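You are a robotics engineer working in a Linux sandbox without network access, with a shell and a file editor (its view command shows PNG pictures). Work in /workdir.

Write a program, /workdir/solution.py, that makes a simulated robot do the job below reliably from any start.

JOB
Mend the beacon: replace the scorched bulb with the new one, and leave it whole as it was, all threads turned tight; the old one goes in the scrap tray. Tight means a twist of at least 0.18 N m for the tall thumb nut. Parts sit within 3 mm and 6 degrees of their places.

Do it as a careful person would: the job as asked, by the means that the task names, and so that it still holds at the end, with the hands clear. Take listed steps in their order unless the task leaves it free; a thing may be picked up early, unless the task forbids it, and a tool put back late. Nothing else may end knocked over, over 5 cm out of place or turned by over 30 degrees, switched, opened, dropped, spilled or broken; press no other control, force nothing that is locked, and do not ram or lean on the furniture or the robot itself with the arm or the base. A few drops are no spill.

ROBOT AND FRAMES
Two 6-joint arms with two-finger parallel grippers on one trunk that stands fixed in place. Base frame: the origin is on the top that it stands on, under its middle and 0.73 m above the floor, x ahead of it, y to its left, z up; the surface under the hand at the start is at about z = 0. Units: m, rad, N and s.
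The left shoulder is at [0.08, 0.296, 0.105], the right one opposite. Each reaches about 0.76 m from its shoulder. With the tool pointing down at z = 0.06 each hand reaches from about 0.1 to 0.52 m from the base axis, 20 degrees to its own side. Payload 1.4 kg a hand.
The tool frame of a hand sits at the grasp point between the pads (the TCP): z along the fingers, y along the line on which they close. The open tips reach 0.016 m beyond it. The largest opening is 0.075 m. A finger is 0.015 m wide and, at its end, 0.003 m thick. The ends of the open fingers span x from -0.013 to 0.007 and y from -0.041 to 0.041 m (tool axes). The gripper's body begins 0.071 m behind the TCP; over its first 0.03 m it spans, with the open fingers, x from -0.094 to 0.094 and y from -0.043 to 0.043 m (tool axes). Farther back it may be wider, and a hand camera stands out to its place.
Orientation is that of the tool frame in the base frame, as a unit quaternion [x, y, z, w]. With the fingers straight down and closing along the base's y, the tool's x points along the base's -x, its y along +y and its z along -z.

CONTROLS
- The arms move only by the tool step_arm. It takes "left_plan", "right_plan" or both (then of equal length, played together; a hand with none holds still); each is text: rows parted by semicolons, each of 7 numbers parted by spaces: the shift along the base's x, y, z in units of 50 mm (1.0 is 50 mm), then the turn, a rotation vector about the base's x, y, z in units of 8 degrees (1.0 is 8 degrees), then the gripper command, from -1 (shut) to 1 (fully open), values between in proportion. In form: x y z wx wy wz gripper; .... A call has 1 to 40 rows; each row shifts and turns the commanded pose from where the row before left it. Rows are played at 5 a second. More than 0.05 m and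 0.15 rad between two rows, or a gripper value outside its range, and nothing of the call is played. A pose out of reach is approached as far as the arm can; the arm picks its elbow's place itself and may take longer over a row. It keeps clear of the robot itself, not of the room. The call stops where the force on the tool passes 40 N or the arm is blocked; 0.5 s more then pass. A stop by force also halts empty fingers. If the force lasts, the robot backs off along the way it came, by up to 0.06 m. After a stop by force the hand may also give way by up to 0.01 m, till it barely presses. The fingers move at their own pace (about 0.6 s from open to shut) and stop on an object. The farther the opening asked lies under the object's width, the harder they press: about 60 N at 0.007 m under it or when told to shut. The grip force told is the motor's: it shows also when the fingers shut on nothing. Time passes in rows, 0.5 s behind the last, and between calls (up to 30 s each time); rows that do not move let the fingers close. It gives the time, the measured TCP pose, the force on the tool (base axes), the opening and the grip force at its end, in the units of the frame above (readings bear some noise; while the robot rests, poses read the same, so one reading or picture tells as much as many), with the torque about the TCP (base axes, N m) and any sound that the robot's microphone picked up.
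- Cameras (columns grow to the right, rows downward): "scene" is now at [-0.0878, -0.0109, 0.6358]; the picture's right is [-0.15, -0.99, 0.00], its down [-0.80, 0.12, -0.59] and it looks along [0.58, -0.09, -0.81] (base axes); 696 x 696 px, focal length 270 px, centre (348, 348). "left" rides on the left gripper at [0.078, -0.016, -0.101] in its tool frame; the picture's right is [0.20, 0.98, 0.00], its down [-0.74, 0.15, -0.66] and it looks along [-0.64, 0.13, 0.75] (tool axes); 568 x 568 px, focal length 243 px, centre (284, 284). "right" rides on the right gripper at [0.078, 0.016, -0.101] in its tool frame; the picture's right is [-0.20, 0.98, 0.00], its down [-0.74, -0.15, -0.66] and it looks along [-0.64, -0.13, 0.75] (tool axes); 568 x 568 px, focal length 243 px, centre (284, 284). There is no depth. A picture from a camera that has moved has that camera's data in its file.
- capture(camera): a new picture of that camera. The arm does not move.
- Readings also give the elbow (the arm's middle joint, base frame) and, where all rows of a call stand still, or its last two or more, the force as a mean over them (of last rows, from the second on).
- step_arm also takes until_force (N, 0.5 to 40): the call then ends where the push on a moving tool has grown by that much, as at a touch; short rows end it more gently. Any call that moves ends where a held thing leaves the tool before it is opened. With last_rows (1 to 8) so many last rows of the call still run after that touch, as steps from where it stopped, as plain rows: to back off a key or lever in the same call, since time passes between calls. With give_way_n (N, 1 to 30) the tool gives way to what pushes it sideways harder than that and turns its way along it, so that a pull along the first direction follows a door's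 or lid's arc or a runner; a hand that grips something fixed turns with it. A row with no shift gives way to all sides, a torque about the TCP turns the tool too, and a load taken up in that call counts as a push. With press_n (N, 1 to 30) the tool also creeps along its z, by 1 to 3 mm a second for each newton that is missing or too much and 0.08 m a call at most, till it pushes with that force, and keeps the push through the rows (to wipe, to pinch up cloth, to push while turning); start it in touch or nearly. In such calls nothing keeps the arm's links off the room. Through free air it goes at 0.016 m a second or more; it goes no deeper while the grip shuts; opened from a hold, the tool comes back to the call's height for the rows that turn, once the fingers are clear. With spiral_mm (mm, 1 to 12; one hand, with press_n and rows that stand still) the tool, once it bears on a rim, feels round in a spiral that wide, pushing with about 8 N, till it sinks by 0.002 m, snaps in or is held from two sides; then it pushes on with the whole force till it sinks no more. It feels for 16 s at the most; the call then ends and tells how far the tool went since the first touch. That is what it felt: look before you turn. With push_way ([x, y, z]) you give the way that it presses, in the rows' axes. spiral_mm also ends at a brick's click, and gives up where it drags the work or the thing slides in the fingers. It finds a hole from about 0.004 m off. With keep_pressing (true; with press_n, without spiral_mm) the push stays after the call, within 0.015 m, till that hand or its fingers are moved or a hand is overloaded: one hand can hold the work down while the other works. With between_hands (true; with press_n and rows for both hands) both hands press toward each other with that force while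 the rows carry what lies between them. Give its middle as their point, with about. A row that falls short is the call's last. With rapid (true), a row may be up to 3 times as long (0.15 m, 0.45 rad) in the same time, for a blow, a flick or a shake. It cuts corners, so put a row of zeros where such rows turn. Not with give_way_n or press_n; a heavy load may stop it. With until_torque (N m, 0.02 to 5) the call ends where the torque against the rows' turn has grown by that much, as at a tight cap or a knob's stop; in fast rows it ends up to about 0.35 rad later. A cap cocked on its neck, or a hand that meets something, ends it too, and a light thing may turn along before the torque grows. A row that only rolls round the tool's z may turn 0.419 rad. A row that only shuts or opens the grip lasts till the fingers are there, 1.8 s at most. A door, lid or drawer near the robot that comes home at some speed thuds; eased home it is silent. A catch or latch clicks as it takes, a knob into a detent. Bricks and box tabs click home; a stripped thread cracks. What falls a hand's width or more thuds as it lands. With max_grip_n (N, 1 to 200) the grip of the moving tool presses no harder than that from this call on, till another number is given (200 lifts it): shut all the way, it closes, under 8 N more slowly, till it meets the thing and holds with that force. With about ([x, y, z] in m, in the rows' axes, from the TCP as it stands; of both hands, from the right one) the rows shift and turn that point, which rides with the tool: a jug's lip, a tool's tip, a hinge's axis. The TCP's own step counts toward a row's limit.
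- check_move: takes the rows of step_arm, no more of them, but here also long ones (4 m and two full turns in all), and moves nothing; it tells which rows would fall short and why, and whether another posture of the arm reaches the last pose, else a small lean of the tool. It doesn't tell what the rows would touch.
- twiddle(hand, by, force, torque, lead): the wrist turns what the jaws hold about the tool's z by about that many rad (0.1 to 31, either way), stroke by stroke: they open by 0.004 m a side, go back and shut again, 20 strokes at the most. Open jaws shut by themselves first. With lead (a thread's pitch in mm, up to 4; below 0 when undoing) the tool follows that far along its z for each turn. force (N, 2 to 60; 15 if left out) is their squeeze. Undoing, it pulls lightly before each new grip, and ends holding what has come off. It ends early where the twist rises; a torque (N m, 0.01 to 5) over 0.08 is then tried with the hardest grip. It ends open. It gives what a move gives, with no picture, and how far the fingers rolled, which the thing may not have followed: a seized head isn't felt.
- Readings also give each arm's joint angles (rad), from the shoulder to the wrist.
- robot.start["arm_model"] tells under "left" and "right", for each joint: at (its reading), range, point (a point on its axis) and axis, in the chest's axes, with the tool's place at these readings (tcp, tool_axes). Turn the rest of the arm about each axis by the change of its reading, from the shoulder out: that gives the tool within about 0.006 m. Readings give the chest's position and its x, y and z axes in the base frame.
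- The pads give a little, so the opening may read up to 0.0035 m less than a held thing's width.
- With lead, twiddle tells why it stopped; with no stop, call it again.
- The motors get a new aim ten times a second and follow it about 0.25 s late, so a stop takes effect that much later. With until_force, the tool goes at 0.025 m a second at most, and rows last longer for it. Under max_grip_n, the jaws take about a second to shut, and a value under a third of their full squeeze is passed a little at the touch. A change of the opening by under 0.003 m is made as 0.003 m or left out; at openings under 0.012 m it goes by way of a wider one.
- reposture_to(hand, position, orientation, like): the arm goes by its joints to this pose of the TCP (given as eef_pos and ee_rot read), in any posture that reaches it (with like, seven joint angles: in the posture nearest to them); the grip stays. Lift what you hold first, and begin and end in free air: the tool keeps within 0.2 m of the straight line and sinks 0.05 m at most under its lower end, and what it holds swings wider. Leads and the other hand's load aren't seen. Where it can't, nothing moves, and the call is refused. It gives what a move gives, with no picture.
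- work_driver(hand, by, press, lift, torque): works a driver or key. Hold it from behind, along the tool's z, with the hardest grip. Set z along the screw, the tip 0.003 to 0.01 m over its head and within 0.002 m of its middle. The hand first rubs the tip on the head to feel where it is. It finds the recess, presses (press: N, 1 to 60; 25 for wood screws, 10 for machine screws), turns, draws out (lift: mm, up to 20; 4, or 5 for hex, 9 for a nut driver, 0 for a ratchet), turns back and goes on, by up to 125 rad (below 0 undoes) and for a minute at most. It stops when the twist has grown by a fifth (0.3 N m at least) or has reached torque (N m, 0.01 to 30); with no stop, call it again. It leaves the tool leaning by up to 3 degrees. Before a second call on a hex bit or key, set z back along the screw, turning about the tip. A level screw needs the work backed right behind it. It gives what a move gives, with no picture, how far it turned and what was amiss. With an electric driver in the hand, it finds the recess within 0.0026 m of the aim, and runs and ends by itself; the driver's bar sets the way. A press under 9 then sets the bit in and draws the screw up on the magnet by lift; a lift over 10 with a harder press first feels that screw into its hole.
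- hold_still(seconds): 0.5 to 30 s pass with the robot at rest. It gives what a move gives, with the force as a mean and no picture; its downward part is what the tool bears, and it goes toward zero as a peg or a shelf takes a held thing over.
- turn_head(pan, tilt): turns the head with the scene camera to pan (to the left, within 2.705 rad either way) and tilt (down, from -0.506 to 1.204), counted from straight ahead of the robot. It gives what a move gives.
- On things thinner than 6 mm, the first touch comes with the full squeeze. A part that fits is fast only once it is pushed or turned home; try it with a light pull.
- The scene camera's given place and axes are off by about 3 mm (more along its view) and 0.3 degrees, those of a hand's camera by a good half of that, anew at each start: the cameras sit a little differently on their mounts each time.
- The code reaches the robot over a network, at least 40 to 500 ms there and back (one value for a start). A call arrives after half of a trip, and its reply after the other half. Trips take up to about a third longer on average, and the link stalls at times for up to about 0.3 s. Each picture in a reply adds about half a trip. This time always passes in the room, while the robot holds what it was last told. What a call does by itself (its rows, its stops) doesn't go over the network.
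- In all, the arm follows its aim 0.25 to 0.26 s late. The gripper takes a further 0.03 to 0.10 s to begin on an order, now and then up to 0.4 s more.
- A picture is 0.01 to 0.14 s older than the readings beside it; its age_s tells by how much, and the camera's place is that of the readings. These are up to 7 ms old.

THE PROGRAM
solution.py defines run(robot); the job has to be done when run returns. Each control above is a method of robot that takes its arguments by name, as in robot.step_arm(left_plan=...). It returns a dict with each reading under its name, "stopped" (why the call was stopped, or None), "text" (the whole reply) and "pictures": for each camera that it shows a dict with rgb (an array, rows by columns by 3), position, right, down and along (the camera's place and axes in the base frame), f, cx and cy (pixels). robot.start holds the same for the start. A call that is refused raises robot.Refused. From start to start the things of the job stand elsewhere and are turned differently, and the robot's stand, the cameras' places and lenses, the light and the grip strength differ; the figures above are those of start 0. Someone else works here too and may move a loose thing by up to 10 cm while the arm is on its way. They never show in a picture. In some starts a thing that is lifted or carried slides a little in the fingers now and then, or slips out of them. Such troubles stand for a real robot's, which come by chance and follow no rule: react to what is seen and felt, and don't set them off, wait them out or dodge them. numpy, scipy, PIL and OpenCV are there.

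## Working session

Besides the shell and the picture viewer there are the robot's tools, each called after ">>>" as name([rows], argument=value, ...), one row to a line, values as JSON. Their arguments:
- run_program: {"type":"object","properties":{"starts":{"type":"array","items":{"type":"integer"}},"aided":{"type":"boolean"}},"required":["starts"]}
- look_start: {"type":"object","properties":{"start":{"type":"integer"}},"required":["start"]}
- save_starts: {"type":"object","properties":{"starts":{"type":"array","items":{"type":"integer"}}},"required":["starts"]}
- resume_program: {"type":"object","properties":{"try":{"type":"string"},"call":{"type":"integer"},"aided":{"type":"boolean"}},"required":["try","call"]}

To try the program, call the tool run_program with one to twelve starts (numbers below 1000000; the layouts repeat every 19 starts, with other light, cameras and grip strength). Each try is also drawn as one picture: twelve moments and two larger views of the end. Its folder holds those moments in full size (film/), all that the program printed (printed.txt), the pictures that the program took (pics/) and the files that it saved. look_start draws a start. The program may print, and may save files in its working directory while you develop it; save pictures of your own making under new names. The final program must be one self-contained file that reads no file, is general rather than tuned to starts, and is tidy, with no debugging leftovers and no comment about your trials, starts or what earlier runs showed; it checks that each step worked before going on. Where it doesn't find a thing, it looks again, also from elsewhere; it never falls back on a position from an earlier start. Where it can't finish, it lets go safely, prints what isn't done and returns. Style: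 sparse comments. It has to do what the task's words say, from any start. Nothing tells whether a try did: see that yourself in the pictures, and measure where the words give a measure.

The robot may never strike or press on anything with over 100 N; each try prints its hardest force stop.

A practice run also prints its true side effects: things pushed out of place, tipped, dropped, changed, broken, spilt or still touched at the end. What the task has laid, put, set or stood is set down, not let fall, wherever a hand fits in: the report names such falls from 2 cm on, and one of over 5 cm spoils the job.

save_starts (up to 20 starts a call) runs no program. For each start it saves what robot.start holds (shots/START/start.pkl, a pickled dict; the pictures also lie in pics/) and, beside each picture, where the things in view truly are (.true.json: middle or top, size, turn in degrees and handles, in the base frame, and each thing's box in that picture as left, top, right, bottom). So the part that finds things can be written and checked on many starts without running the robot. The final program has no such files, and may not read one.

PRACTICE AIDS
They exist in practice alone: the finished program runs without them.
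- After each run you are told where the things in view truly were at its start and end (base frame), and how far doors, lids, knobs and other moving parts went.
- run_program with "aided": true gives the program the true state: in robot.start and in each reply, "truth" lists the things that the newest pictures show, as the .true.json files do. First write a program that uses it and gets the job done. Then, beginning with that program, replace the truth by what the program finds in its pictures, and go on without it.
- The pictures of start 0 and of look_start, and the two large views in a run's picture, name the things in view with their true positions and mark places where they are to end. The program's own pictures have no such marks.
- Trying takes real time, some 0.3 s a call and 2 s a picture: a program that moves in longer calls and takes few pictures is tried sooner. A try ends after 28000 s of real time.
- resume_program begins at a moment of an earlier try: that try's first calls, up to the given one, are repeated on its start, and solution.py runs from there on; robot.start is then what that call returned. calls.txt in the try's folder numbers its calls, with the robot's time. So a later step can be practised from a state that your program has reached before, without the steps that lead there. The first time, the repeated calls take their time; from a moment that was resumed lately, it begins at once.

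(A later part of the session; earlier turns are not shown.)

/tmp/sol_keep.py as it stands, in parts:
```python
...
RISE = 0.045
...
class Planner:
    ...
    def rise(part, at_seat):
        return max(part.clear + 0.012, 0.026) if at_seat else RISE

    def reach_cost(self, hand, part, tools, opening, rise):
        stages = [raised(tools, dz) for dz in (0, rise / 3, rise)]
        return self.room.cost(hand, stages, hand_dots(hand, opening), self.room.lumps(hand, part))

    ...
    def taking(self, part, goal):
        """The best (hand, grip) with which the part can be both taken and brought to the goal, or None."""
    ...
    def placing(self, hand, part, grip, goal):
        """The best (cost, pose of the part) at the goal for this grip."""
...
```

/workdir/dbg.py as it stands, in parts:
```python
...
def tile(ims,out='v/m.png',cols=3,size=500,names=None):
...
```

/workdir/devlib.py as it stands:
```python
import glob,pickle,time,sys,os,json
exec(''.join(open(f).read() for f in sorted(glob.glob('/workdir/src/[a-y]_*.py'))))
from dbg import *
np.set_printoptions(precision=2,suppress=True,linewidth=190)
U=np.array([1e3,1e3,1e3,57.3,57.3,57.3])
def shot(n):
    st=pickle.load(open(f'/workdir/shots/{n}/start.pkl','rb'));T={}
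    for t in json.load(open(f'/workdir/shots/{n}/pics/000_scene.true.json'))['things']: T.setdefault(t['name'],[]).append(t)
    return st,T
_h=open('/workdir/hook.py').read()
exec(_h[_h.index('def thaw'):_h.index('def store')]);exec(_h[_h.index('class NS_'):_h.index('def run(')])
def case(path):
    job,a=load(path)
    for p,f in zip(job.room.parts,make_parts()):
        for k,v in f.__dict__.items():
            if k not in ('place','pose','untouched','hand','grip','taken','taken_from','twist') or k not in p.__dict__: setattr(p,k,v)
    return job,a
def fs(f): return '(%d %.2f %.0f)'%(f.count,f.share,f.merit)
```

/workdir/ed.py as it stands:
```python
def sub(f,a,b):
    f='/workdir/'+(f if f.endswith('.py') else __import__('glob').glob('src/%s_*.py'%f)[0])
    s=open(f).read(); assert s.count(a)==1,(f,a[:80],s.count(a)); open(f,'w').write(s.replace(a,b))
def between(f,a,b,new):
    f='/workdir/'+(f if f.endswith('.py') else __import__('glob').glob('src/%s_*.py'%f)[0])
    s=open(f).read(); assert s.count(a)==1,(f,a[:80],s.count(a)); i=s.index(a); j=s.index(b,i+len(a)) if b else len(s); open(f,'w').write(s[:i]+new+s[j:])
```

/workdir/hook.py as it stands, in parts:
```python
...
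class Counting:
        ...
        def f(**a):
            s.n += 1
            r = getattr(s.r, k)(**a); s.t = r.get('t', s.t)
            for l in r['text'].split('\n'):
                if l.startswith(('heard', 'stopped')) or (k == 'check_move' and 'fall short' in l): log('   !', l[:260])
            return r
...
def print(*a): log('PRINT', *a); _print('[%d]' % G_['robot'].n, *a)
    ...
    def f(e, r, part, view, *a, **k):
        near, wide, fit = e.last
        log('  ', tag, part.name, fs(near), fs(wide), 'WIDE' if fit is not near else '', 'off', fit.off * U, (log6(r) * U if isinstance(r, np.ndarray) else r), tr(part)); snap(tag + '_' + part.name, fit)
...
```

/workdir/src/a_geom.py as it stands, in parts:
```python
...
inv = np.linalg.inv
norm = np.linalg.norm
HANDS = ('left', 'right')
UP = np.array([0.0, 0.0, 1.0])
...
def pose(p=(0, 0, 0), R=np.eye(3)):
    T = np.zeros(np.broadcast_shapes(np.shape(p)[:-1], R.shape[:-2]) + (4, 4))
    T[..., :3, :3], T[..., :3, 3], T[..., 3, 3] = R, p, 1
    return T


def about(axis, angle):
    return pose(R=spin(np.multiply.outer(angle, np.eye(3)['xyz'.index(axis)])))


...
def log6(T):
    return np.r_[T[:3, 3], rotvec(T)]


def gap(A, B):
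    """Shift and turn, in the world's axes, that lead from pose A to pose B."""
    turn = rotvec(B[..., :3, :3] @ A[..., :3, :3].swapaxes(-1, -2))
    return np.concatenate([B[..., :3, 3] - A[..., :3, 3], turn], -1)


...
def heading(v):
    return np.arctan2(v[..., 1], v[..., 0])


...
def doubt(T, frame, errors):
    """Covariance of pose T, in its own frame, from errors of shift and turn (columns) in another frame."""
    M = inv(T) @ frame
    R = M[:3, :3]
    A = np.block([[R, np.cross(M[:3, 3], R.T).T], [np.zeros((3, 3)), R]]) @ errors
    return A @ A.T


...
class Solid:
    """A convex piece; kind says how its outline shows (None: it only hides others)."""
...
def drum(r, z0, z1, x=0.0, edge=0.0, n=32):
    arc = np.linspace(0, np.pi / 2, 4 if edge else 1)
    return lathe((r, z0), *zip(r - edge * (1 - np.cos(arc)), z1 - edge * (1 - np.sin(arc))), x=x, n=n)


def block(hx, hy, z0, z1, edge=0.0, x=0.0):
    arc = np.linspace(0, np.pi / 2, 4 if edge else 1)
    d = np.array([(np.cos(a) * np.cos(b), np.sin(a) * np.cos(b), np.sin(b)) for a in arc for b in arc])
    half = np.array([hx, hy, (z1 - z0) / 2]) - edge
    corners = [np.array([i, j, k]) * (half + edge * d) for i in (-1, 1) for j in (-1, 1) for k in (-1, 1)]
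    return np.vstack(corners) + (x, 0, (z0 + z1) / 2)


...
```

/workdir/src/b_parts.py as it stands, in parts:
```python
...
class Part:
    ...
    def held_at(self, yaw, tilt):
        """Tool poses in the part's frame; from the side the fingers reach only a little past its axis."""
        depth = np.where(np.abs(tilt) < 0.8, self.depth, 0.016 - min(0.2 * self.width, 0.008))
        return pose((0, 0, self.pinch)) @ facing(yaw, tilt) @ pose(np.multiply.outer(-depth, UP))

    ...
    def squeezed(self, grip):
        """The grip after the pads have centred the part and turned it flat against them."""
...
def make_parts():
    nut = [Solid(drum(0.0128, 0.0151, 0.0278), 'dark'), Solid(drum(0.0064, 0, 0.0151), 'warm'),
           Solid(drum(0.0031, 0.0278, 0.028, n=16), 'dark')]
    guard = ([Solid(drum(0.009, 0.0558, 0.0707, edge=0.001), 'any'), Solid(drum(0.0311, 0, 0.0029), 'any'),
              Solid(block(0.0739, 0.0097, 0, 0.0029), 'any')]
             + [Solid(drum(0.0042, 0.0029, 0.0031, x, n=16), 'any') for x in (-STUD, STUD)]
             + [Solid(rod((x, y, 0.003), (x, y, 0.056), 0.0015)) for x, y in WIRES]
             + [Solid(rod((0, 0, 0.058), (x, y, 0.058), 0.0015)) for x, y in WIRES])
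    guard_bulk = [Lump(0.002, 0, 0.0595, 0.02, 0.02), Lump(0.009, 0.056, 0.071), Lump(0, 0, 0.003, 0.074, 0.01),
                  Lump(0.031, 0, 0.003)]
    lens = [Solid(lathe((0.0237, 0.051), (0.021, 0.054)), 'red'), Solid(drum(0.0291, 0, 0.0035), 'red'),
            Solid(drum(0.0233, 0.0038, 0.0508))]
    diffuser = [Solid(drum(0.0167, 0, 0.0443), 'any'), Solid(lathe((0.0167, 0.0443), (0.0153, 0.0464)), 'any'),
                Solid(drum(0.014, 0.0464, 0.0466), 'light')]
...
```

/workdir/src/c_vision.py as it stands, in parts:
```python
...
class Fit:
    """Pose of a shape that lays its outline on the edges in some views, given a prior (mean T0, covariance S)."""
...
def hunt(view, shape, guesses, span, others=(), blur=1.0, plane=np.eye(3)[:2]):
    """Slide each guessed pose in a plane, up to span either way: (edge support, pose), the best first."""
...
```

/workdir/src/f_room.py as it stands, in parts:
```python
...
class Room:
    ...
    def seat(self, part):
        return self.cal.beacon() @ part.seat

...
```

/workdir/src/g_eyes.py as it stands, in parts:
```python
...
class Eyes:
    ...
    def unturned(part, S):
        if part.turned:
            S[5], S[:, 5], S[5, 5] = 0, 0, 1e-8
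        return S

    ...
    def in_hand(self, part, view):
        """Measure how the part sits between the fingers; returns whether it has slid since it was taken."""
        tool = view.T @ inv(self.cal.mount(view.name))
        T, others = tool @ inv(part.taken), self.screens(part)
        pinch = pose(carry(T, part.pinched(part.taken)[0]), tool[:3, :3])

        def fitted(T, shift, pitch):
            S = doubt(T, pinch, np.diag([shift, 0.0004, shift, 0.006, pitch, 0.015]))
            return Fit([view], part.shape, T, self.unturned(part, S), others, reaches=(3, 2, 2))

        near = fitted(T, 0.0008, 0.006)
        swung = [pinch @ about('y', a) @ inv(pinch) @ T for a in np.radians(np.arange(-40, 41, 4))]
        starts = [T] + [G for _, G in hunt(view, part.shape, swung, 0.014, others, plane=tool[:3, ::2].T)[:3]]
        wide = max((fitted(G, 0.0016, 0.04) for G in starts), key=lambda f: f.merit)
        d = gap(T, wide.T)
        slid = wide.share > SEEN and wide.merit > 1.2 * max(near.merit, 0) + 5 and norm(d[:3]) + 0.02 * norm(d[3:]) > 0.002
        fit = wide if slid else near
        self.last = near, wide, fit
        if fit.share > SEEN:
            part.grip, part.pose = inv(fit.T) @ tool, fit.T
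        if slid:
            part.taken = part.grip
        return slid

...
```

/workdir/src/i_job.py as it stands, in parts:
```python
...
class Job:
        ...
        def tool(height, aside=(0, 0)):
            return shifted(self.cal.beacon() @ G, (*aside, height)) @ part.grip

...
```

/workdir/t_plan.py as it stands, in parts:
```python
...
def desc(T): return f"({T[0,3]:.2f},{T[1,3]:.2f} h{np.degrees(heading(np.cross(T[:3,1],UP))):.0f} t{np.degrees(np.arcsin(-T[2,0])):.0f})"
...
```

```bash
cd /workdir; ls runs | tail -9; grep -v 'beacon .* True' runs/023_start25/trace.txt | awk '/== 11/,/== 14/' | cut -c1-200 | head -70
```

```text
022_start8
023_start20
023_start22
023_start25
023_start26
023_start28
023_start35
023_start36
023_start37
[288 804] == 11 fit the guard
[288 804] travel left (0.117,0.090,0.123 h-75 t15)
[288 804] travel right home
[291 814]    jaws [0.032] 0.0324 0.1
[292 814]    refind guard (173 0.68 90) (182 0.71 92)  off [-0.4  0.3 -0.4  0.  -0.1 -0.2] True err [ 0.2 -1.8 -0.3] tilt 1/0
[294 822]    creep () [ 0.8 -0.3 -1.1 -0.2  0.1  0.1] [0.3, -0.2, 0.8]
[295 826]    creep () [ 0.9  0.7 -1.5  0.1  0.  -0.1] [0.5, 1.2, 0.6]
[296 827]    jaws [0.0, 50.0] 0.0164 44.4
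[297 829] travel left (0.292,0.013,0.171 h-69 t15)
[299 832]    in_hand guard (95 0.35 24) (96 0.35 24)  off [-0.9 -0.4  0.4  0.   0.2 -0.5] False err [ 4.6  1.  -0.6] tilt 0/1
[302 841]    settle [ 0.5 -0.1  3.   0.1  0.   0.4]
[303 844]    creep () [ 0.1  0.5 -1.   0.1  0.2  0. ] [-4.5, 5.1, -4.5]
[305 851]    settle [ 0.3 -1.9  0.  -0.1 -0.  -0. ]
[306 851]    in_hand guard (42 0.20 -6) (70 0.32 10)  off [-0.6 -0.1  0.3 -0.1  0.2 -0.5] False err [ 2.9  0.5 -0.6] tilt 0/1
[307 857]    settle [ 0.3 -0.  -1.1 -0.  -0.1 -0.1]
[308 857]    in_hand guard (49 0.23 -1) (55 0.25 3)  off [-0.8 -0.3  0.3 -0.1  0.3 -0.5] False err [ 3.   0.3 -0.7] tilt 0/1
[309 862]    creep (2, 0.002) [ 0.   2.  -4.7  0.4  0.2  0.4] [-2.6, 3.3, -3.4]
[310 864]    creep (2.5, 0.002) [-0.7  1.8 -0.7  0.6  0.4  0.2] [-4.0, 4.3, -2.0]
[310 864]    relax twist 0.06
[312 866]    jaws [0.032] 0.0324 0.1
[314 868]    seated guard (65 0.32 13) (42 0.20 -5)  off [ 0.  -0.5 -0.5 -0.2 -0.7 -1.1] None err [ 2.6 -0.6  0.3] tilt 0/0
[314 868] == 12 fit and tighten a thumb nut
[314 868] travel left (0.338,0.178,0.076 h-116 t-14)
[316 874]    jaws [0.0396] 0.0394 0.1
[317 874]    beacon left False (22 0.96 13) [ 0.9 -1.5  0.6 -0.2 -0.1 -0.1]
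[317 874]    refind thumb nut (60 1.00 42) (60 1.00 42)  off [ 0.8 -1.8 -0.2 -0.  -0.   0. ] True err [-1.2  4.9  0.1] tilt 0/0
[319 881]    creep () [ 1.5 -0.7 -2.1 -0.1  0.2 -0.2] [-1.1, -0.7, -0.7]
[320 885]    creep () [-0.  -0.1 -2.6 -0.1  0.2 -0.1] [-3.6, 5.1, -1.4]
[321 887]    jaws [0.0, 20.0] 0.0252 16.6
[322 889] travel left (0.292,0.078,0.090 h71 t-14)
[324 895]    in_hand thumb nut (51 0.82 34) (52 0.85 35)  off [ 0.5  1.3  0.3 -0.  -0.   0. ] False err [1.3 2.  0.3] tilt 0/1
[327 904]    settle [ 0.6  1.  -0.4  0.1  0.   0.1]
[328 904]    in_hand thumb nut (55 0.89 34) (54 0.89 35)  off [ 0.5  1.2  0.4 -0.1  0.   0. ] False err [ 1.2  2.2 -0.3] tilt 0/0
[329 909]    settle [-0.2  0.1 -0.3  0.1  0.2  0.2]
[330 909]    in_hand thumb nut (55 0.89 32) (53 0.87 33)  off [ 0.4  1.1  0.4 -0.  -0.   0. ] False err [1.7 1.5 0.5] tilt 0/0
[332 918]    settle [-0.5 -0.1 -1.3  0.1  0.2  0.1]
[333 918]    in_hand thumb nut (53 0.85 32) (51 0.84 34)  off [ 0.4  1.1  0.3 -0.  -0.   0. ] False err [1.1 1.3 0.6] tilt 0/0
[334 923]    creep (2.5, 0.002) [-0.2  0.3 -0.4  0.7  0.  -0.2] [2.2, -0.1, 3.1]
[335 925]    relax twist 0.06
[337 928]    jaws [0.0396] 0.04 0.1
[339 929]    seated thumb nut (63 0.91 43) (56 0.80 36)  off [ 0.1  0.4 -0.3 -0.1 -0.  -0. ] [ 0.1  0.4 -0.3 -0.1 -0.  -0. ] err [1.4 1.3 0. ] tilt 0/0
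[339 929] travel left (0.291,0.075,0.103 h74 t-0)
[341 933]    jaws [0.0376] 0.0371 0.1
[342 933]    seated thumb nut (66 0.99 45) (59 0.87 40)  off [-0.   0.2 -0.4 -0.  -0.   0. ] [-0.   0.2 -0.4 -0.  -0.   0. ] err [1.4 1.3 0. ] tilt 0/0
[344 936]    creep () [ 0.9 -0.9 -2.2  0.   0.2  0. ] [-1.3, 1.1, -0.7]
[345 939]    creep () [ 1.6 -1.2 -1.8  0.1  0.1 -0.1] [2.4, -1.4, -0.1]
[355 1026] strokes left [ 73.9 -24.7] 34.3 twist 0.11 w 0.0252 34.0
[357 1030]    jaws [0.0186] 0.0248 59.1
[358 1034]    relax twist 0.08
[361 1038]    jaws [0.0186] 0.0245 58.7
[362 1042]    relax twist 0.13
[365 1048]    jaws [0.0186] 0.0247 59.9
[366 1050]    ! stopped in row 4 (left hand): the torque grew by the amount asked; the commanded pose is now the measured one
[373 1057]    relax twist 0.38
[375 1059]    jaws [0.0376] 0.0374 0.0
[377 1061]    seated thumb nut (64 0.93 42) (53 0.77 37)  off [-0.3 -0.  -0.2 -0.1 -0.1 -0. ] [-0.3 -0.  -0.2 -0.1 -0.1 -0. ] err [1.4 1.3 0. ] tilt 0/0
[377 1061] == 13 fit and tighten a thumb nut
[377 1061] travel right (0.280,-0.163,0.077 h-73 t-7)
[377 1061] travel left home
[380 1069]    jaws [0.0396] 0.04 0.0
[381 1069]    refind thumb nut (60 1.00 42) (60 1.00 42)  off [ 0.7  0.5  0.5  0.   0.1 -0. ] True err [5.7 1.  1.1] tilt 0/0
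[383 1075]    creep () [-1.6  1.   0.2 -0.3  0.2 -0.1] [-0.4, -1.4, 1.2]
[384 1079]    creep () [-3.1  1.2 -0.4 -0.4  0.3 -0.1] [-1.1, -1.0, -1.3]
[385 1081]    jaws [0.0, 20.0] 0.0248 17.1
[386 1083] travel right (0.293,-0.052,0.092 h-19 t-7)
[388 1086]    in_hand thumb nut (50 0.83 32) (50 0.83 32)  off [-0.3  0.  -0.2  0.  -0.   0. ] False err [4.4 1.7 0.7] tilt 0/1
[391 1095]    settle [-0.8 -1.9  0.5 -0.   0.2  0. ]
[392 1095]    in_hand thumb nut (49 0.82 32) (52 0.87 34)  off [-1.4 -0.  -1.6  0.  -0.1 -0. ] False err [2.8 1.6 2. ] tilt 0/2
[394 1103]    settle [ 1.1  1.3  0.1  0.1 -0.1  0. ]
[395 1103]    in_hand thumb nut (50 0.83 32) (53 0.88 34)  off [-1.7 -0.1 -1.2 -0.  -0.  -0. ] False err [2.8 1.6 2.7] tilt 0/2
```

View /workdir/runs/023_start25/film.png

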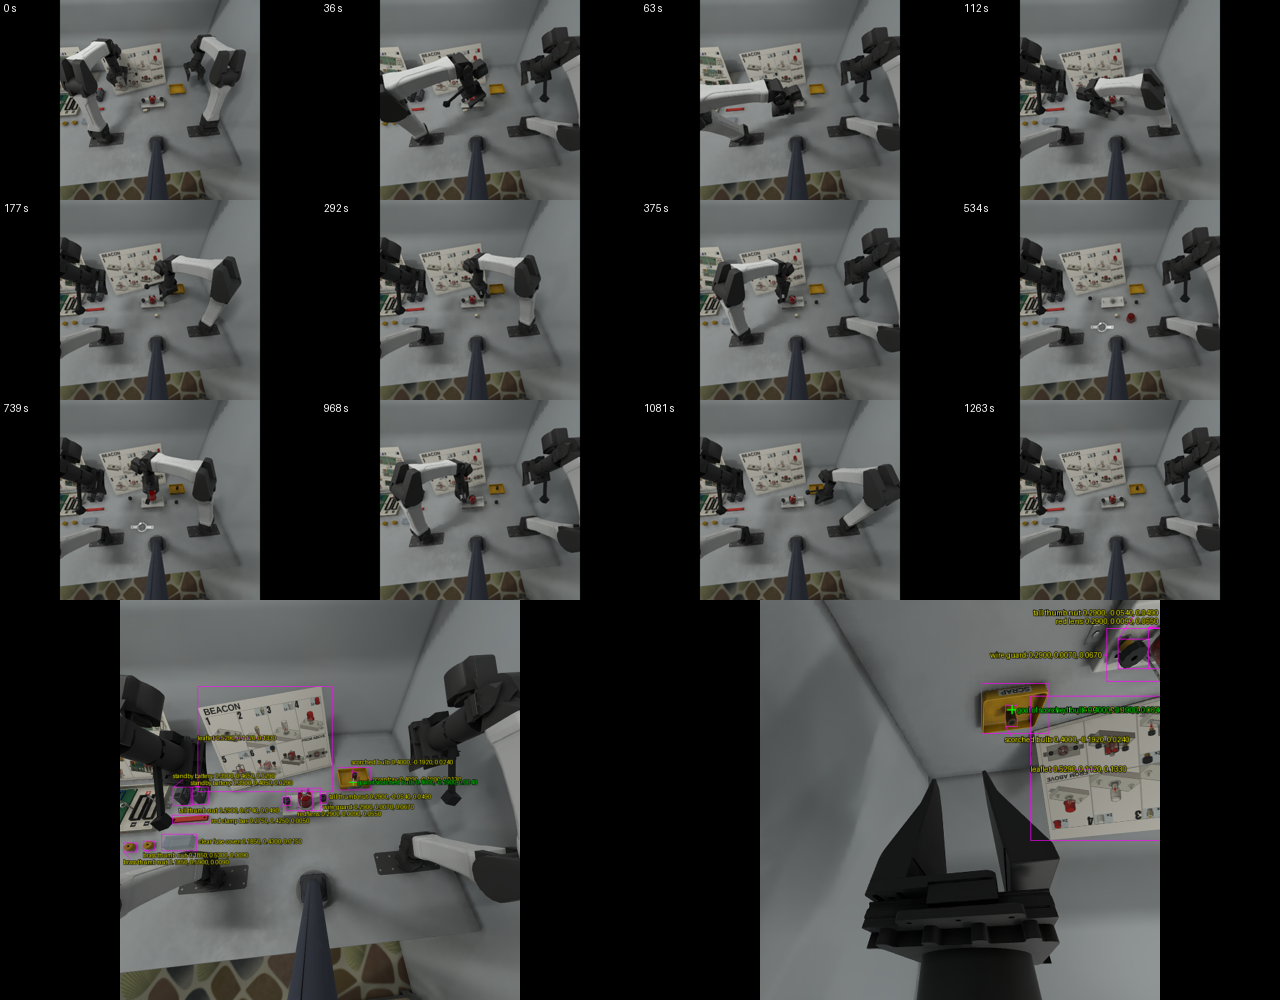

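```bash
cd /workdir; cat show.py; ls runs/023_start25/fits | sed -n '30,60p' | tr '\n' ' '; python show.py 023_start25 292 299 308 314; for s in 22 28; do echo "--- $s"; grep -v 'beacon .* True' runs/023_start$s/trace.txt | awk '/== 11/,/== 12/' | cut -c1-190 | head -42; done
```

```text
import cv2,glob,sys
from dbg import tile
run=glob.glob('/workdir/runs/%03d_*'%int(sys.argv[1]))[0]
fs=[f for n in sys.argv[2:] for f in sorted(glob.glob(run+'/fits/%04d_*'%int(n)))]
tile([cv2.imread(f)[...,::-1] for f in fs],cols=3 if len(fs)!=4 else 2,size=520,names=[f.split('/')[-1] for f in fs])
0255_refind_lens.jpg 0262_in_hand_lens.jpg 0269_in_hand_lens.jpg 0272_in_hand_lens.jpg 0281_in_hand_lens.jpg 0288_seated_lens.jpg 0292_refind_guard.jpg 0299_in_hand_guard.jpg 0306_in_hand_guard.jpg 0308_in_hand_guard.jpg 0314_seated_guard.jpg 0317_beacon.jpg 0317_refind_thumbnut.jpg 0324_in_hand_thumbnut.jpg 0328_in_hand_thumbnut.jpg 0330_in_hand_thumbnut.jpg 0333_in_hand_thumbnut.jpg 0339_seated_thumbnut.jpg 0342_seated_thumbnut.jpg 0377_seated_thumbnut.jpg 0381_refind_thumbnut.jpg 0388_in_hand_thumbnut.jpg 0392_in_hand_thumbnut.jpg 0395_in_hand_thumbnut.jpg 0397_in_hand_thumbnut.jpg 0407_seated_thumbnut.jpg 0410_seated_thumbnut.jpg 0441_seated_thumbnut.jpg --- 22
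[283 853] == 11 fit the guard
[283 853] travel left (0.139,-0.113,0.123 h-54 t14)
[283 853] travel right home
[286 866]    jaws [0.032] 0.0318 0.1
[287 866]    beacon left False (0 0.00 0) [-0.  0. -0.  0.  0.  0.]
[287 866]    refind guard (37 0.15 -19) (127 0.57 57) WIDE off [-0.1  0.9 -0.2 -0.  -0.2  2. ] True err [11.7  3.9  0.4] tilt 0/0
[287 866] travel left (0.152,-0.110,0.123 h-52 t14)
[289 874]    jaws [0.032] 0.0318 0.1
[290 874]    beacon left False (0 0.00 0) [ 0.  0. -0. -0. -0.  0.]
[290 874]    refind guard (145 0.60 67) (147 0.61 65)  off [ 1.   1.4 -0.1 -0.3  0.   0.4] True err [13.4  4.7  0.3] tilt 1/0
[292 882]    creep () [-1.4  0.4 -1.2  0.3  0.2  0.1] [-0.1, 4.3, -2.5]
[293 886]    creep () [-0.1  0.4 -1.4  0.1  0.1  0.1] [-0.3, -0.1, -0.6]
[294 888]    jaws [0.0, 50.0] 0.0163 52.1
[295 890] travel left (0.164,0.115,0.171 h-63 t14)
[297 894]    in_hand guard (99 0.38 31) (113 0.38 36)  off [-1.6  0.9 -0.1  0.1  0.1  0.6] False err [ 5.4  4.5 -0.2] tilt 0/0
[300 903]    settle [ 0.6  0.1  1.5  0.1 -0.1 -0.1]
[301 906]    creep () [ 0.1  0.2  1.2  0.2 -0.  -0.1] [0.5, -0.7, -0.9]
[302 910]    settle [ 0.3  0.4  1.   0.2  0.2 -0.3]
[303 910]    in_hand guard (82 0.39 26) (88 0.43 28)  off [-0.7  0.2 -1.  -0.1 -0.1  0.6] False err [3.1 5.3 0.4] tilt 0/2
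[305 919]    settle [ 0.6  0.1  0.2 -0.1 -0.3  0.2]
[306 919]    in_hand guard (83 0.40 27) (95 0.44 31)  off [-0.7  0.4 -1.  -0.1 -0.1  0.1] False err [ 3.7  5.8 -1.6] tilt 0/2
[308 928]    settle [-0.   0.  -0.3 -0.  -0.1  0.1]
[309 928]    in_hand guard (83 0.40 27) (81 0.39 27)  off [-0.7  0.4 -1.  -0.  -0.1  0.3] False err [ 3.2  5.6 -1. ] tilt 0/2
[310 933]    creep (2, 0.002) [-0.3 -0.4  4.2 -0.2 -0.2 -0.2] [0.6, 0.1, 6.2]
[311 936]    creep () [ 0.  -0.3 -0.4 -0.   0.   0.2] [-0.2, 1.7, -1.2]
[312 939]    creep (2, 0.002) [-0.7 -0.2  4.4 -0.1 -0.2 -0.4] [1.3, -1.2, 6.2]
[313 942]    creep () [ 0.4 -0.6 -0.2 -0.1 -0.3 -0. ] [0.2, 2.2, -2.0]
[314 945]    creep (2, 0.002) [ 0.1  0.2  4.2 -0.3 -0.2 -0. ] [-0.2, -0.9, 0.0]
[315 948]    creep () [ 0.9 -0.1 -0.1  0.1 -0.2  0.1] [0.6, -1.3, 0.2]
[316 952]    settle [ 0.2 -0.2 -0.7 -0.1  0.1  0.1]
[317 952]    in_hand guard (74 0.36 22) (82 0.39 28)  off [-1.2  0.3 -0.4 -0.2 -0.1  0.7] False err [ 3.2  5.5 -1.3] tilt 0/0
[318 956]    creep (2, 0.002) [-0.2  0.8  4.1 -0.2 -0.1 -0.1] [0.2, 0.2, 5.2]
[319 959]    creep () [ 0.3 -0.2 -0.6 -0.1 -0.1  0.2] [-1.0, 3.0, -4.0]
[320 962]    creep (2, 0.002) [-0.6 -0.1  4.2 -0.2 -0.2 -0.3] [1.1, 0.2, 6.7]
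[321 965]    creep () [ 0.2  0.2 -0.4 -0.  -0.  -0.1] [-1.5, 1.5, -2.0]
[322 968]    creep (2, 0.002) [-0.1  0.4  4.1  0.  -0.2  0.1] [1.5, -2.1, 6.4]
[323 971]    creep () [-0.4 -0.1 -0.   0.  -0.1  0.2] [-0.5, 1.6, -1.1]
[325 978]    settle [-0.1  0.2  0.3 -0.1  0.1  0.1]
[326 978]    in_hand guard (77 0.37 23) (86 0.41 31)  off [-1.   0.3 -0.6 -0.2 -0.1  0.5] False err [ 3.9  4.9 -1.3] tilt 0/0
[327 983]    creep (2, 0.002) [-0.9  0.1  4.3 -0.1 -0.  -0.4] [0.3, 1.2, 5.0]
[328 986]    creep () [ 0.5 -0.4  0.  -0.2 -0.1 -0.1] [-1.1, 3.4, -2.8]
[329 989]    creep (2, 0.002) [ 1.   0.2  4.3 -0.4 -0.2 -0.2] [0.2, -2.0, 6.1]
--- 28
[265 790] == 11 fit the guard
[265 790] travel left (0.117,-0.113,0.122 h-57 t15)
[265 790] travel right home
[268 802]    jaws [0.032] 0.0322 0.0
[269 802]    refind guard (167 0.66 86) (167 0.66 88)  off [ 0.1 -0.4  0.8 -0.  -0.   0.2] True err [ 3.4 -2.5 -0.1] tilt 0/0
[271 809]    creep () [-0.5 -0.1  3.5 -0.1  0.2 -0.1] [-0.3, 0.0, 0.1]
[272 813]    creep () [-1.3  0.7  3.3  0.2  0.2 -0.1] [0.9, 4.3, -1.9]
[273 815]    jaws [0.0, 50.0] 0.0161 43.7
[274 817] PRINT bring the guard to the seat: no good way to put down the guard
[275 819]    anchor left [-1.   0.8  3.1  0.  -0.  -0.1]
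[276 820] travel left (0.124,-0.056,0.128 h-132 t16)
[278 823]    in_hand guard (175 0.66 92) (177 0.67 94)  off [ 0.  -0.2  1.1  0.1  0.2  0.1] False err [ 3.7 -2.1  0.5] tilt 1/1
[281 831]    creep (2.5,) [ 0.4  1.4 -0.6  0.8  0.1 -0. ] [-0.1, -1.5, 1.7]
[281 831]    relax twist 0.05
[283 834]    jaws [0.032] 0.0322 0.0
[285 836]    refind guard (189 0.75 101) (184 0.72 101)  off [ 0.1 -0.3 -0.5 -0.4  0.1 -0.2] True err [ 3.3 -3.1 -1.1] tilt 0/0
[285 836] travel left (0.122,-0.056,0.122 h-132 t15)
[287 846]    jaws [0.032] 0.0322 0.0
[288 846]    refind guard (193 0.76 105) (192 0.76 105)  off [-0.6 -0.2  0.1  0.1  0.1 -0.1] True err [ 3.  -2.5 -1. ] tilt 0/0
[290 855]    creep () [ 0.8 -0.6 -0.3  0.1  0.   0.3] [-0.3, 0.1, -0.6]
[291 859]    creep () [ 0.3  0.7  1.5 -0.3 -0.1  0. ] [0.3, -0.3, 1.2]
[292 861]    jaws [0.0, 50.0] 0.0164 48.9
[293 863] PRINT bring the guard to the seat: no good way to put down the guard
[294 864]    anchor left [-0.3  0.3 -1.4 -0.1 -0.2 -0.1]
[295 865] travel left (0.123,-0.057,0.125 h-132 t16)
[297 867]    in_hand guard (183 0.67 102) (183 0.67 104)  off [ 0.   0.5  0.6  0.4  0.2 -0.1] False err [ 3.4 -3.   0.5] tilt 1/0
[300 875]    creep (2.5,) [-1.8  3.1 -1.5  1.  -0.1  0.1] [-0.3, 3.3, 0.4]
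[300 875]    relax twist -0.06
[302 877]    jaws [0.032] 0.0322 0.0
[304 879]    refind guard (197 0.76 107) (194 0.74 106)  off [-2.6 -0.  -0.4 -0.2  0.2  0.9] True err [ 2.4 -2.6 -1. ] tilt 0/0
[304 879] travel left (0.120,-0.052,0.122 h-131 t14)
[306 889]    jaws [0.032] 0.0322 0.2
[307 889]    refind guard (191 0.73 99) (191 0.73 99)  off [-0.3 -0.   0.1 -0.1 -0.  -0.1] True err [ 2.4 -2.4 -0.9] tilt 0/0
[309 899]    creep () [-0.3  0.  -1.3  0.2  0.1  0.2] [-1.3, 5.5, -4.2]
[310 903]    creep () [-1.6 -0.2  1.8  0.1  0.  -0.2] [0.6, -2.9, 1.7]
[311 905]    jaws [0.0, 50.0] 0.0164 47.7
[312 907] PRINT bring the guard to the seat: no good way to put down the guard
[313 909]    anchor left [ 0.2  0.2 -0.3 -0.  -0.  -0.1]
[314 910] travel left (0.122,-0.057,0.126 h-132 t16)
[316 911]    in_hand guard (172 0.63 97) (178 0.64 100)  off [-0.1  0.3  0.2  0.2  0.2 -0.1] False err [ 3.4 -2.8  0.5] tilt 1/1
[319 918]    creep (2.5,) [-0.8  2.9 -1.8  1.1 -0.1  0.2] [-0.7, 1.4, 0.4]
[319 918]    relax twist -0.01Traceback (most recent call last):
  File "/workdir/show.py", line 3, in <module>
    run=glob.glob('/workdir/runs/%03d_*'%int(sys.argv[1]))[0]
                                         ~~~^^^^^^^^^^^^^
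ValueError: invalid literal for int() with base 10: '023_start25'
```

View /workdir/v/m.png

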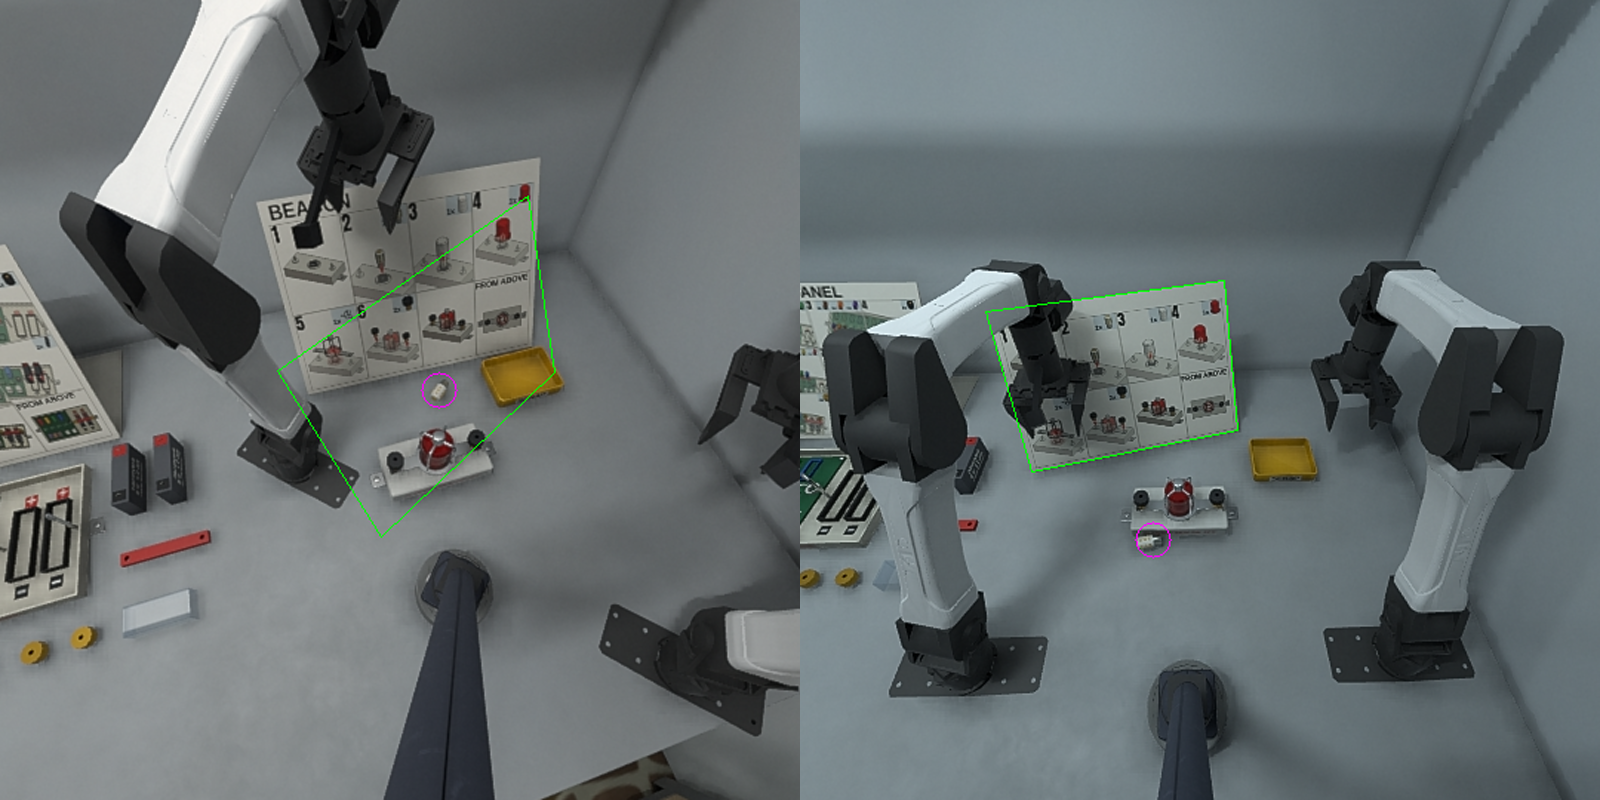

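```bash
cd /workdir; cat > show.py <<'E'
import cv2,glob,sys
from dbg import tile
fs=[]
for a in sys.argv[1:]:
    if '_' in a: run='/workdir/runs/'+a
    else: fs+=sorted(glob.glob(run+'/fits/%04d_*'%int(a)))
tile([cv2.imread(f)[...,::-1] for f in fs],cols=3 if len(fs)!=4 else 2,size=520,names=[f.split('/')[-3][-3:]+' '+f.split('/')[-1] for f in fs])
E
python show.py 023_start25 292 299 314 023_start22 290 297 309
```

```text
(no output)
```

View /workdir/v/m.png

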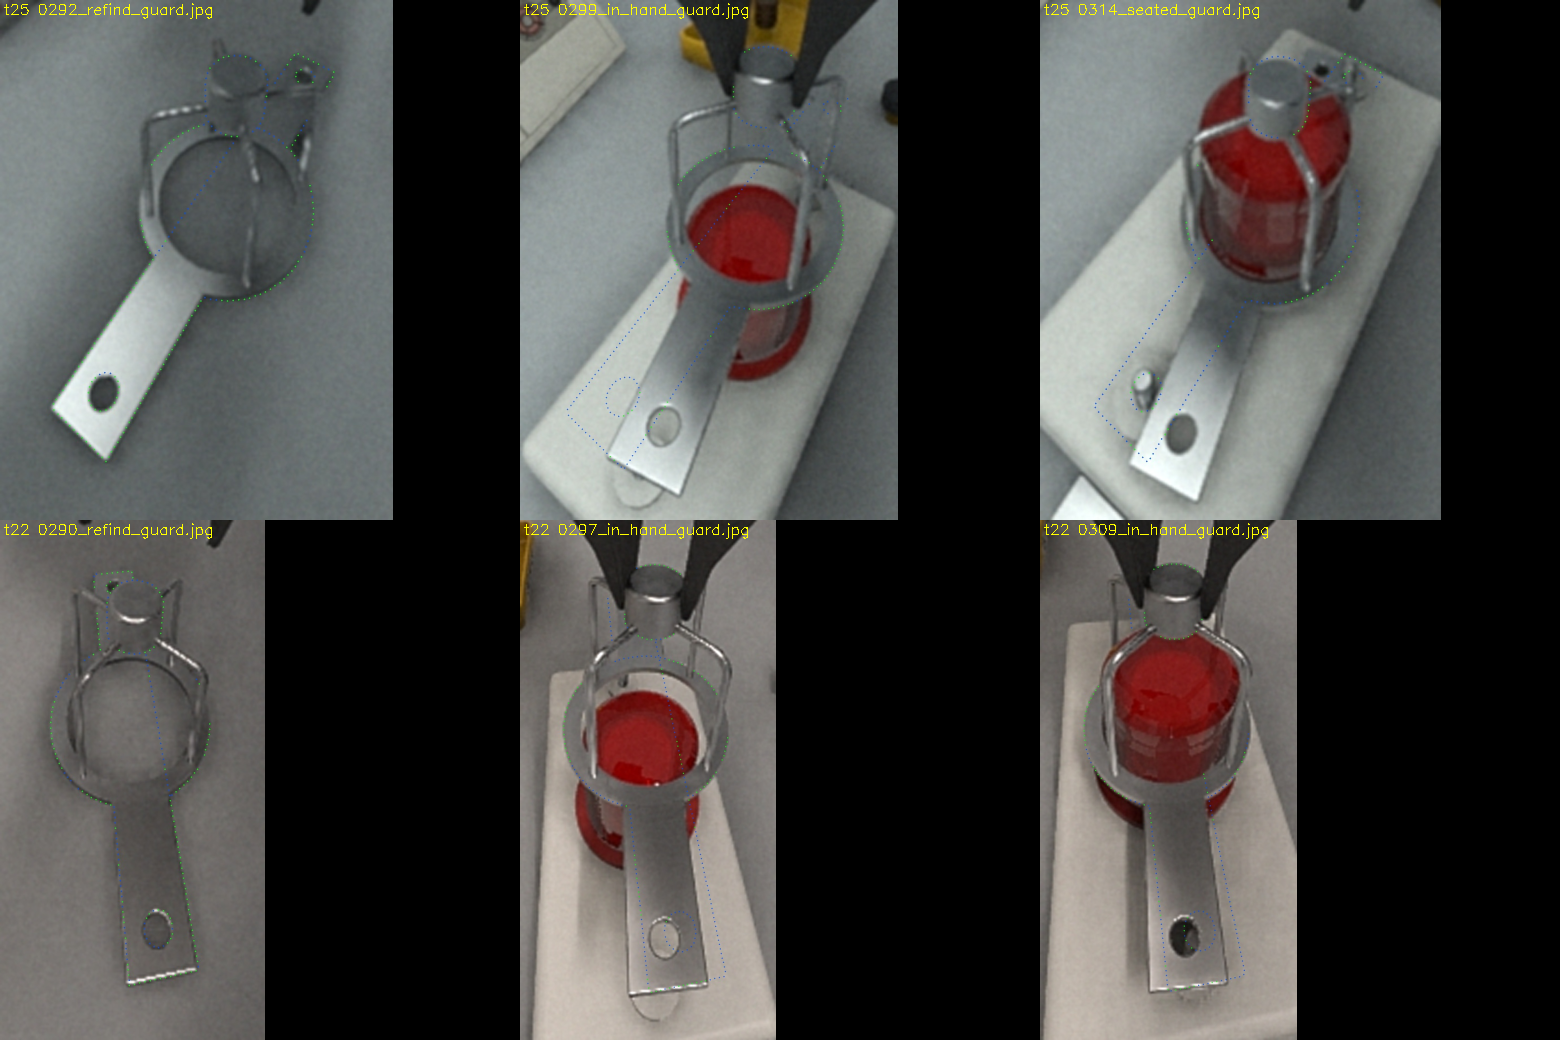

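```bash
cd /workdir; python - <<'E'
from ed import *
sub('b',"""              Solid(block(0.0739, 0.0097, 0, 0.0029), 'any')]
""","""              Solid(drum(0.0249, 0.0027, 0.0035), 'any'), Solid(block(0.0739, 0.0097, 0, 0.0029), 'any')]
""")
between('g',"        def fitted(T, shift, pitch):","        d = gap(T, wide.T)",
'''        def fitted(T, shift, turn):
            S = doubt(T, pinch, np.diag([shift, 0.0004, shift, 0.006, turn, max(turn, 0.015)]))
            return Fit([view], part.shape, T, self.unturned(part, S), others, reaches=(3, 2, 2))

        def best(guesses):
            return [G for _, G in hunt(view, part.shape, guesses, 0.014, others, plane=tool[:3, ::2].T)[:2]]

        swings = pinch @ about('y', np.radians(np.arange(-40, 41, 4))) @ inv(pinch)
        starts = [T] + best(swings @ T)
        if not part.turned:
            turns = about('z', np.radians(np.arange(-30, 31, 2)))
            starts += best(T @ turns) + best(starts[1] @ turns)
            starts += best(swings @ starts[3])
        near, wide = fitted(T, 0.0008, 0.006), max((fitted(G, 0.0016, 0.04) for G in starts), key=lambda f: f.merit)
''')
sub('g',"norm(d[:3]) + 0.02 * norm(d[3:]) > 0.002","norm(d[:3]) + max(part.radius, 0.02) * norm(d[3:]) > 0.002")
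E
cat > t_gd.py <<'E'
from devlib import *
for run in sorted(glob.glob('runs/023_*')):
    last=-9
    for f in sorted(glob.glob(run+'/cases/*in_hand.pkl')):
        n=int(f.split('/')[-1][:4])
        if not glob.glob(run+'/fits/%04d_in_hand_guard*'%n): continue
        if n-last>14:
            job,a=case(f);p=a[0];g=p.taken;t=time.time();r=job.eyes.in_hand(*a)
            y=lambda g:np.degrees(heading(np.cross(g[:3,1],UP)))
            print(run[5:],n,*[fs(x) for x in job.eyes.last[:2]],r,'yaw %.1f -> %.1f'%(y(g),y(p.grip)),log6(g@inv(p.grip))*U,'%.1fs'%(time.time()-t))
        last=n
E
python t_gd.py; python t_acc.py guard | cut -c1-200
```

```text
023_start20 140 (207 0.63 100) (216 0.66 104) False yaw 59.8 -> 60.1 [-0.24 -0.5   0.57 -0.31  0.11 -0.25] 4.0s
023_start20 328 (244 0.77 142) (247 0.78 144) False yaw 60.0 -> 60.7 [ 0.49  1.02 -0.34  0.12  0.07 -0.69] 3.4s
023_start22 120 (217 0.72 103) (214 0.71 103) False yaw -20.2 -> -21.0 [ 0.57 -0.17  0.45 -0.02 -0.04  0.8 ] 3.6s
023_start22 297 (140 0.46 55) (225 0.74 138) True yaw -19.9 -> -17.0 [-2.09  0.98  0.19  0.07  0.08 -2.95] 3.7s
023_start22 360 (241 0.73 146) (248 0.74 155) False yaw 110.0 -> 110.2 [-0.79  0.8  -0.9   0.56  0.5  -0.19] 3.7s
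023_start22 426 (233 0.70 137) (233 0.70 138) False yaw 49.9 -> 49.4 [ 0.18  0.15  0.09 -0.13  0.08  0.53] 3.8s
023_start25 143 (210 0.65 111) (208 0.63 113) False yaw 19.9 -> 20.1 [-0.86 -0.43  0.46 -0.22  0.02 -0.21] 3.7s
023_start25 299 (130 0.40 34) (212 0.66 112) True yaw 19.8 -> 8.2 [-0.91 -0.44  0.95 -0.29  1.3  11.65] 3.5s
023_start26 136 (185 0.64 106) (193 0.67 109) False yaw -0.2 -> -0.3 [0.33 0.54 0.37 0.26 0.1  0.06] 3.7s
023_start26 320 (179 0.60 100) (211 0.71 123) False yaw 0.2 -> 0.4 [-0.28 -0.77  1.5  -0.43  0.42 -0.28] 4.9s
023_start28 113 (240 0.73 141) (239 0.72 142) False yaw -40.0 -> -40.4 [-0.33  0.37  0.88  0.17  0.06  0.39] 5.4s
023_start28 278 (231 0.73 124) (232 0.73 125) False yaw -40.1 -> -40.2 [ 0.08 -0.16  1.09  0.14  0.3   0.08] 3.5s
023_start28 297 (235 0.72 130) (235 0.72 134) False yaw -40.1 -> -40.0 [-0.15  0.62  0.71  0.33  0.13 -0.04] 3.6s
023_start28 316 (222 0.69 124) (233 0.70 132) False yaw -40.2 -> -40.2 [-0.12  0.44  0.27  0.2   0.1   0.  ] 3.6s
023_start28 335 (241 0.75 127) (235 0.73 128) False yaw -40.1 -> -40.3 [ 0.26 -0.02  0.55  0.14  0.11  0.22] 4.1s
023_start28 354 (232 0.73 128) (232 0.72 129) False yaw -40.0 -> -40.2 [ 0.36  0.09  0.74  0.25 -0.04  0.24] 4.6s
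023_start28 373 (236 0.73 130) (229 0.70 129) False yaw -39.9 -> -40.2 [0.12 0.34 0.39 0.24 0.01 0.34] 4.9s
023_start28 392 (232 0.72 126) (230 0.71 127) False yaw -40.0 -> -40.1 [-0.24  0.76  0.58  0.32  0.11  0.17] 5.0s
023_start35 134 (223 0.75 129) (220 0.74 131) False yaw -0.1 -> -0.5 [ 0.44  0.4   1.41  0.21 -0.27  0.37] 5.1s
023_start35 286 (165 0.56 88) (205 0.70 117) True yaw 0.0 -> -0.0 [-0.18  0.16  2.29  0.04  1.32  0.03] 4.4s
023_start36 141 (250 0.76 152) (265 0.80 168) False yaw 80.0 -> 80.4 [-0.53 -1.24  0.94 -0.38  0.31 -0.34] 4.2s
023_start36 298 (231 0.71 136) (236 0.72 140) False yaw 80.3 -> 81.5 [ 0.12 -0.92  0.83  0.15 -0.06 -1.26] 4.5s
023_start37 137 (217 0.65 93) (220 0.66 93) False yaw 49.9 -> 49.2 [ 0.86  1.21  0.03  0.35 -0.45  0.68] 4.5s
023_start37 337 (201 0.60 93) (209 0.63 97) False yaw 49.8 -> 49.3 [ 0.17  0.08  0.65  0.11 -0.18  0.52] 4.5s
guard share 0.76/0.61 mean [-0.1  0.   0.5  0.1 -0.3  0.1 -0.   0.1  0.2] sd [0.6 0.2 0.5 0.2 0.7 0.2 0.4 0.2 0.3] max [1.3 0.5 1.6 0.7 1.8 0.5 0.9 0.7 0.6]
```

```bash
cd /workdir; cat > t_x.py <<'E'
from devlib import *
from t_plan import desc
job,i=case('runs/023_start28/state_265.pkl');p=job.guard;pl=job.plan;room=job.room
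print('guard',p.pose[:3,3],np.degrees(heading(p.pose[:,0])),'taken_from',np.degrees(p.taken_from),p.hand)
h,g=pl.taking(p,'seat');print(h,desc(p.pose@g));c,G=pl.placing(h,p,p.squeezed(g),'seat');print(c,desc(G@g))
for hand in HANDS:
  for tilt in (0,.12,.25,.4,.65):
    gs=p.held_at(np.arange(36)*np.pi/18,tilt+np.zeros(36))
    print(hand[0],tilt,'seat',''.join('%d'%min(9,c*2) if np.isfinite(c) else '.' for c in pl.reach_cost(hand,p,room.seat(p)@gs,0.032,pl.rise(p,True))),'take',''.join('%d'%min(9,c*2) if np.isfinite(c) else '.' for c in pl.reach_cost(hand,p,p.pose@gs,0.032,RISE)))
E
python t_x.py; for s in 20 26 37; do echo --- $s; grep -v 'beacon .* True' runs/023_start$s/trace.txt | grep -B22 'no good way' | grep -v 'jaws\|creep' | cut -c1-190 | tail -12; done
```

```text
guard [ 0.12 -0.12 -0.  ] -16.561937909636374 taken_from -40.00000000000002 left
left (0.12,-0.11 h-57 t15)
0.7919725129868634 (0.25,0.01 h-130 t14)
l 0 seat .................................... take ...100............011...............
l 0.12 seat 11111111............................ take 111..................111000000000000
l 0.25 seat 11111111111.....................1111 take 001..................100000000000000
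l 0.4 seat 11111111111.....................1111 take 001..................100000000000000
l 0.65 seat 11111111111.....................1111 take 00....................0110000000...0
r 0 seat .................................... take 0000000000000000000000...........000
r 0.12 seat .................................... take 0000000000000000000000............00
r 0.25 seat .........1111111111111.............. take 000000000000000000001.............10
r 0.4 seat ........111111111111111............. take 0001..........200001...............1
r 0.65 seat ........111111111111111............. take .00...........4001..................
--- 20
[31 69] travel right (0.216,0.056,0.067 h130 t-0)
[34 78]    refind new bulb (61 0.77 37) (62 0.78 37)  off [-0.2 -0.1 -0.6  0.   0.5  0. ] True err [17.4  3.5  0.2] tilt 90/90
[39 93] travel right (0.165,0.046,0.067 h48 t4)
[41 97]    in_hand new bulb (50 0.64 25) (59 0.73 34)  off [ 0.3 -0.   0.7  0.  -0.4 -0. ] False err [19.1  2.3  0.3] tilt 87/87
[44 104]    relax twist 0.04
[48 108]    refind new bulb (45 0.56 24) (49 0.60 29)  off [-2.3  0.2  0.5  0.1  2.4  0. ] True err [18.1  2.4  0.2] tilt 90/90
[48 108] travel left (0.171,0.049,0.066 h50 t-22)
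[48 108] travel right home
[52 123]    refind new bulb (41 0.64 23) (43 0.67 26)  off [-1.6  0.1  0.9 -0.  -0.3  0. ] True err [20.   2.   0.3] tilt 90/90
[57 137] travel left (0.197,0.007,0.081 h-65 t56)
[59 142]    in_hand new bulb (17 0.27 3) (34 0.52 18) WIDE off [-0.  -0.6  0.6 -0.4  0.1 -0. ] True err [20.2  1.5  1.2] tilt 25/8
[59 142] PRINT bring the new bulb to the table: no good way to put down the new bulb
--- 26
[190 564]    in_hand scorched bulb (62 0.91 37) (60 0.91 42)  off [ 0.9  0.6  0.6  0.1 -0.1  0. ] False err [ -9.1 -14.5  -3.5] tilt 1/1
[190 564] travel right (0.340,-0.254,0.088 h9 t0)
[192 568]    in_hand scorched bulb (64 0.94 41) (62 0.93 44)  off [ 0.9  0.7  0.5  0.2 -0.1 -0. ] False err [ -7.1 -11.9  -3.2] tilt 1/1
[192 568] travel right home
[194 573] travel right (0.348,-0.247,0.088 h10 t0)
[196 576]    in_hand scorched bulb (62 0.91 39) (63 0.95 43)  off [ 0.9  0.7  0.6  0.2 -0.1  0. ] False err [ -7.2 -11.4  -4. ] tilt 1/1
[196 576] travel right home
[198 581] travel right (0.348,-0.251,0.088 h10 t0)
[200 585]    beacon right False (33 0.97 24) [ 1.2 -4.3  0.1 -0.5 -0.1  0.3]
[200 585]    in_hand scorched bulb (62 0.91 39) (63 0.95 43)  off [ 0.9  0.7  0.5  0.1 -0.2 -0. ] False err [-10.2 -11.6  -3.1] tilt 1/1
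[200 585] travel right home
[202 590] PRINT bring the scorched bulb to the tray: no good way to put down the scorched bulb
--- 37
[191 573]    in_hand scorched bulb (57 0.90 37) (59 0.92 42)  off [ 1.3  0.8  0.4  0.2 -0.2 -0. ] False err [14.  -6.9 -0.7] tilt 1/1
[191 573] travel right home
[193 578] travel right (0.362,-0.194,0.086 h19 t0)
[195 582]    in_hand scorched bulb (59 0.94 36) (59 0.92 41)  off [ 1.3  0.9  0.3  0.1 -0.3 -0. ] False err [13.7 -6.4 -1.1] tilt 1/1
[195 582] travel right home
[197 587] travel right (0.362,-0.194,0.086 h19 t-0)
[199 591]    in_hand scorched bulb (50 0.79 34) (52 0.83 37)  off [ 1.3  0.8  0.3  0.2 -0.2  0. ] False err [13.6 -6.9 -0.8] tilt 1/1
[199 591] travel right home
[201 596] travel right (0.361,-0.194,0.086 h19 t0)
[203 600]    in_hand scorched bulb (55 0.87 35) (57 0.90 40)  off [ 1.3  0.9  0.3  0.2 -0.2  0. ] False err [14.2 -5.8 -1.6] tilt 1/0
[203 600] travel right home
[205 604] PRINT bring the scorched bulb to the tray: no good way to put down the scorched bulb
```

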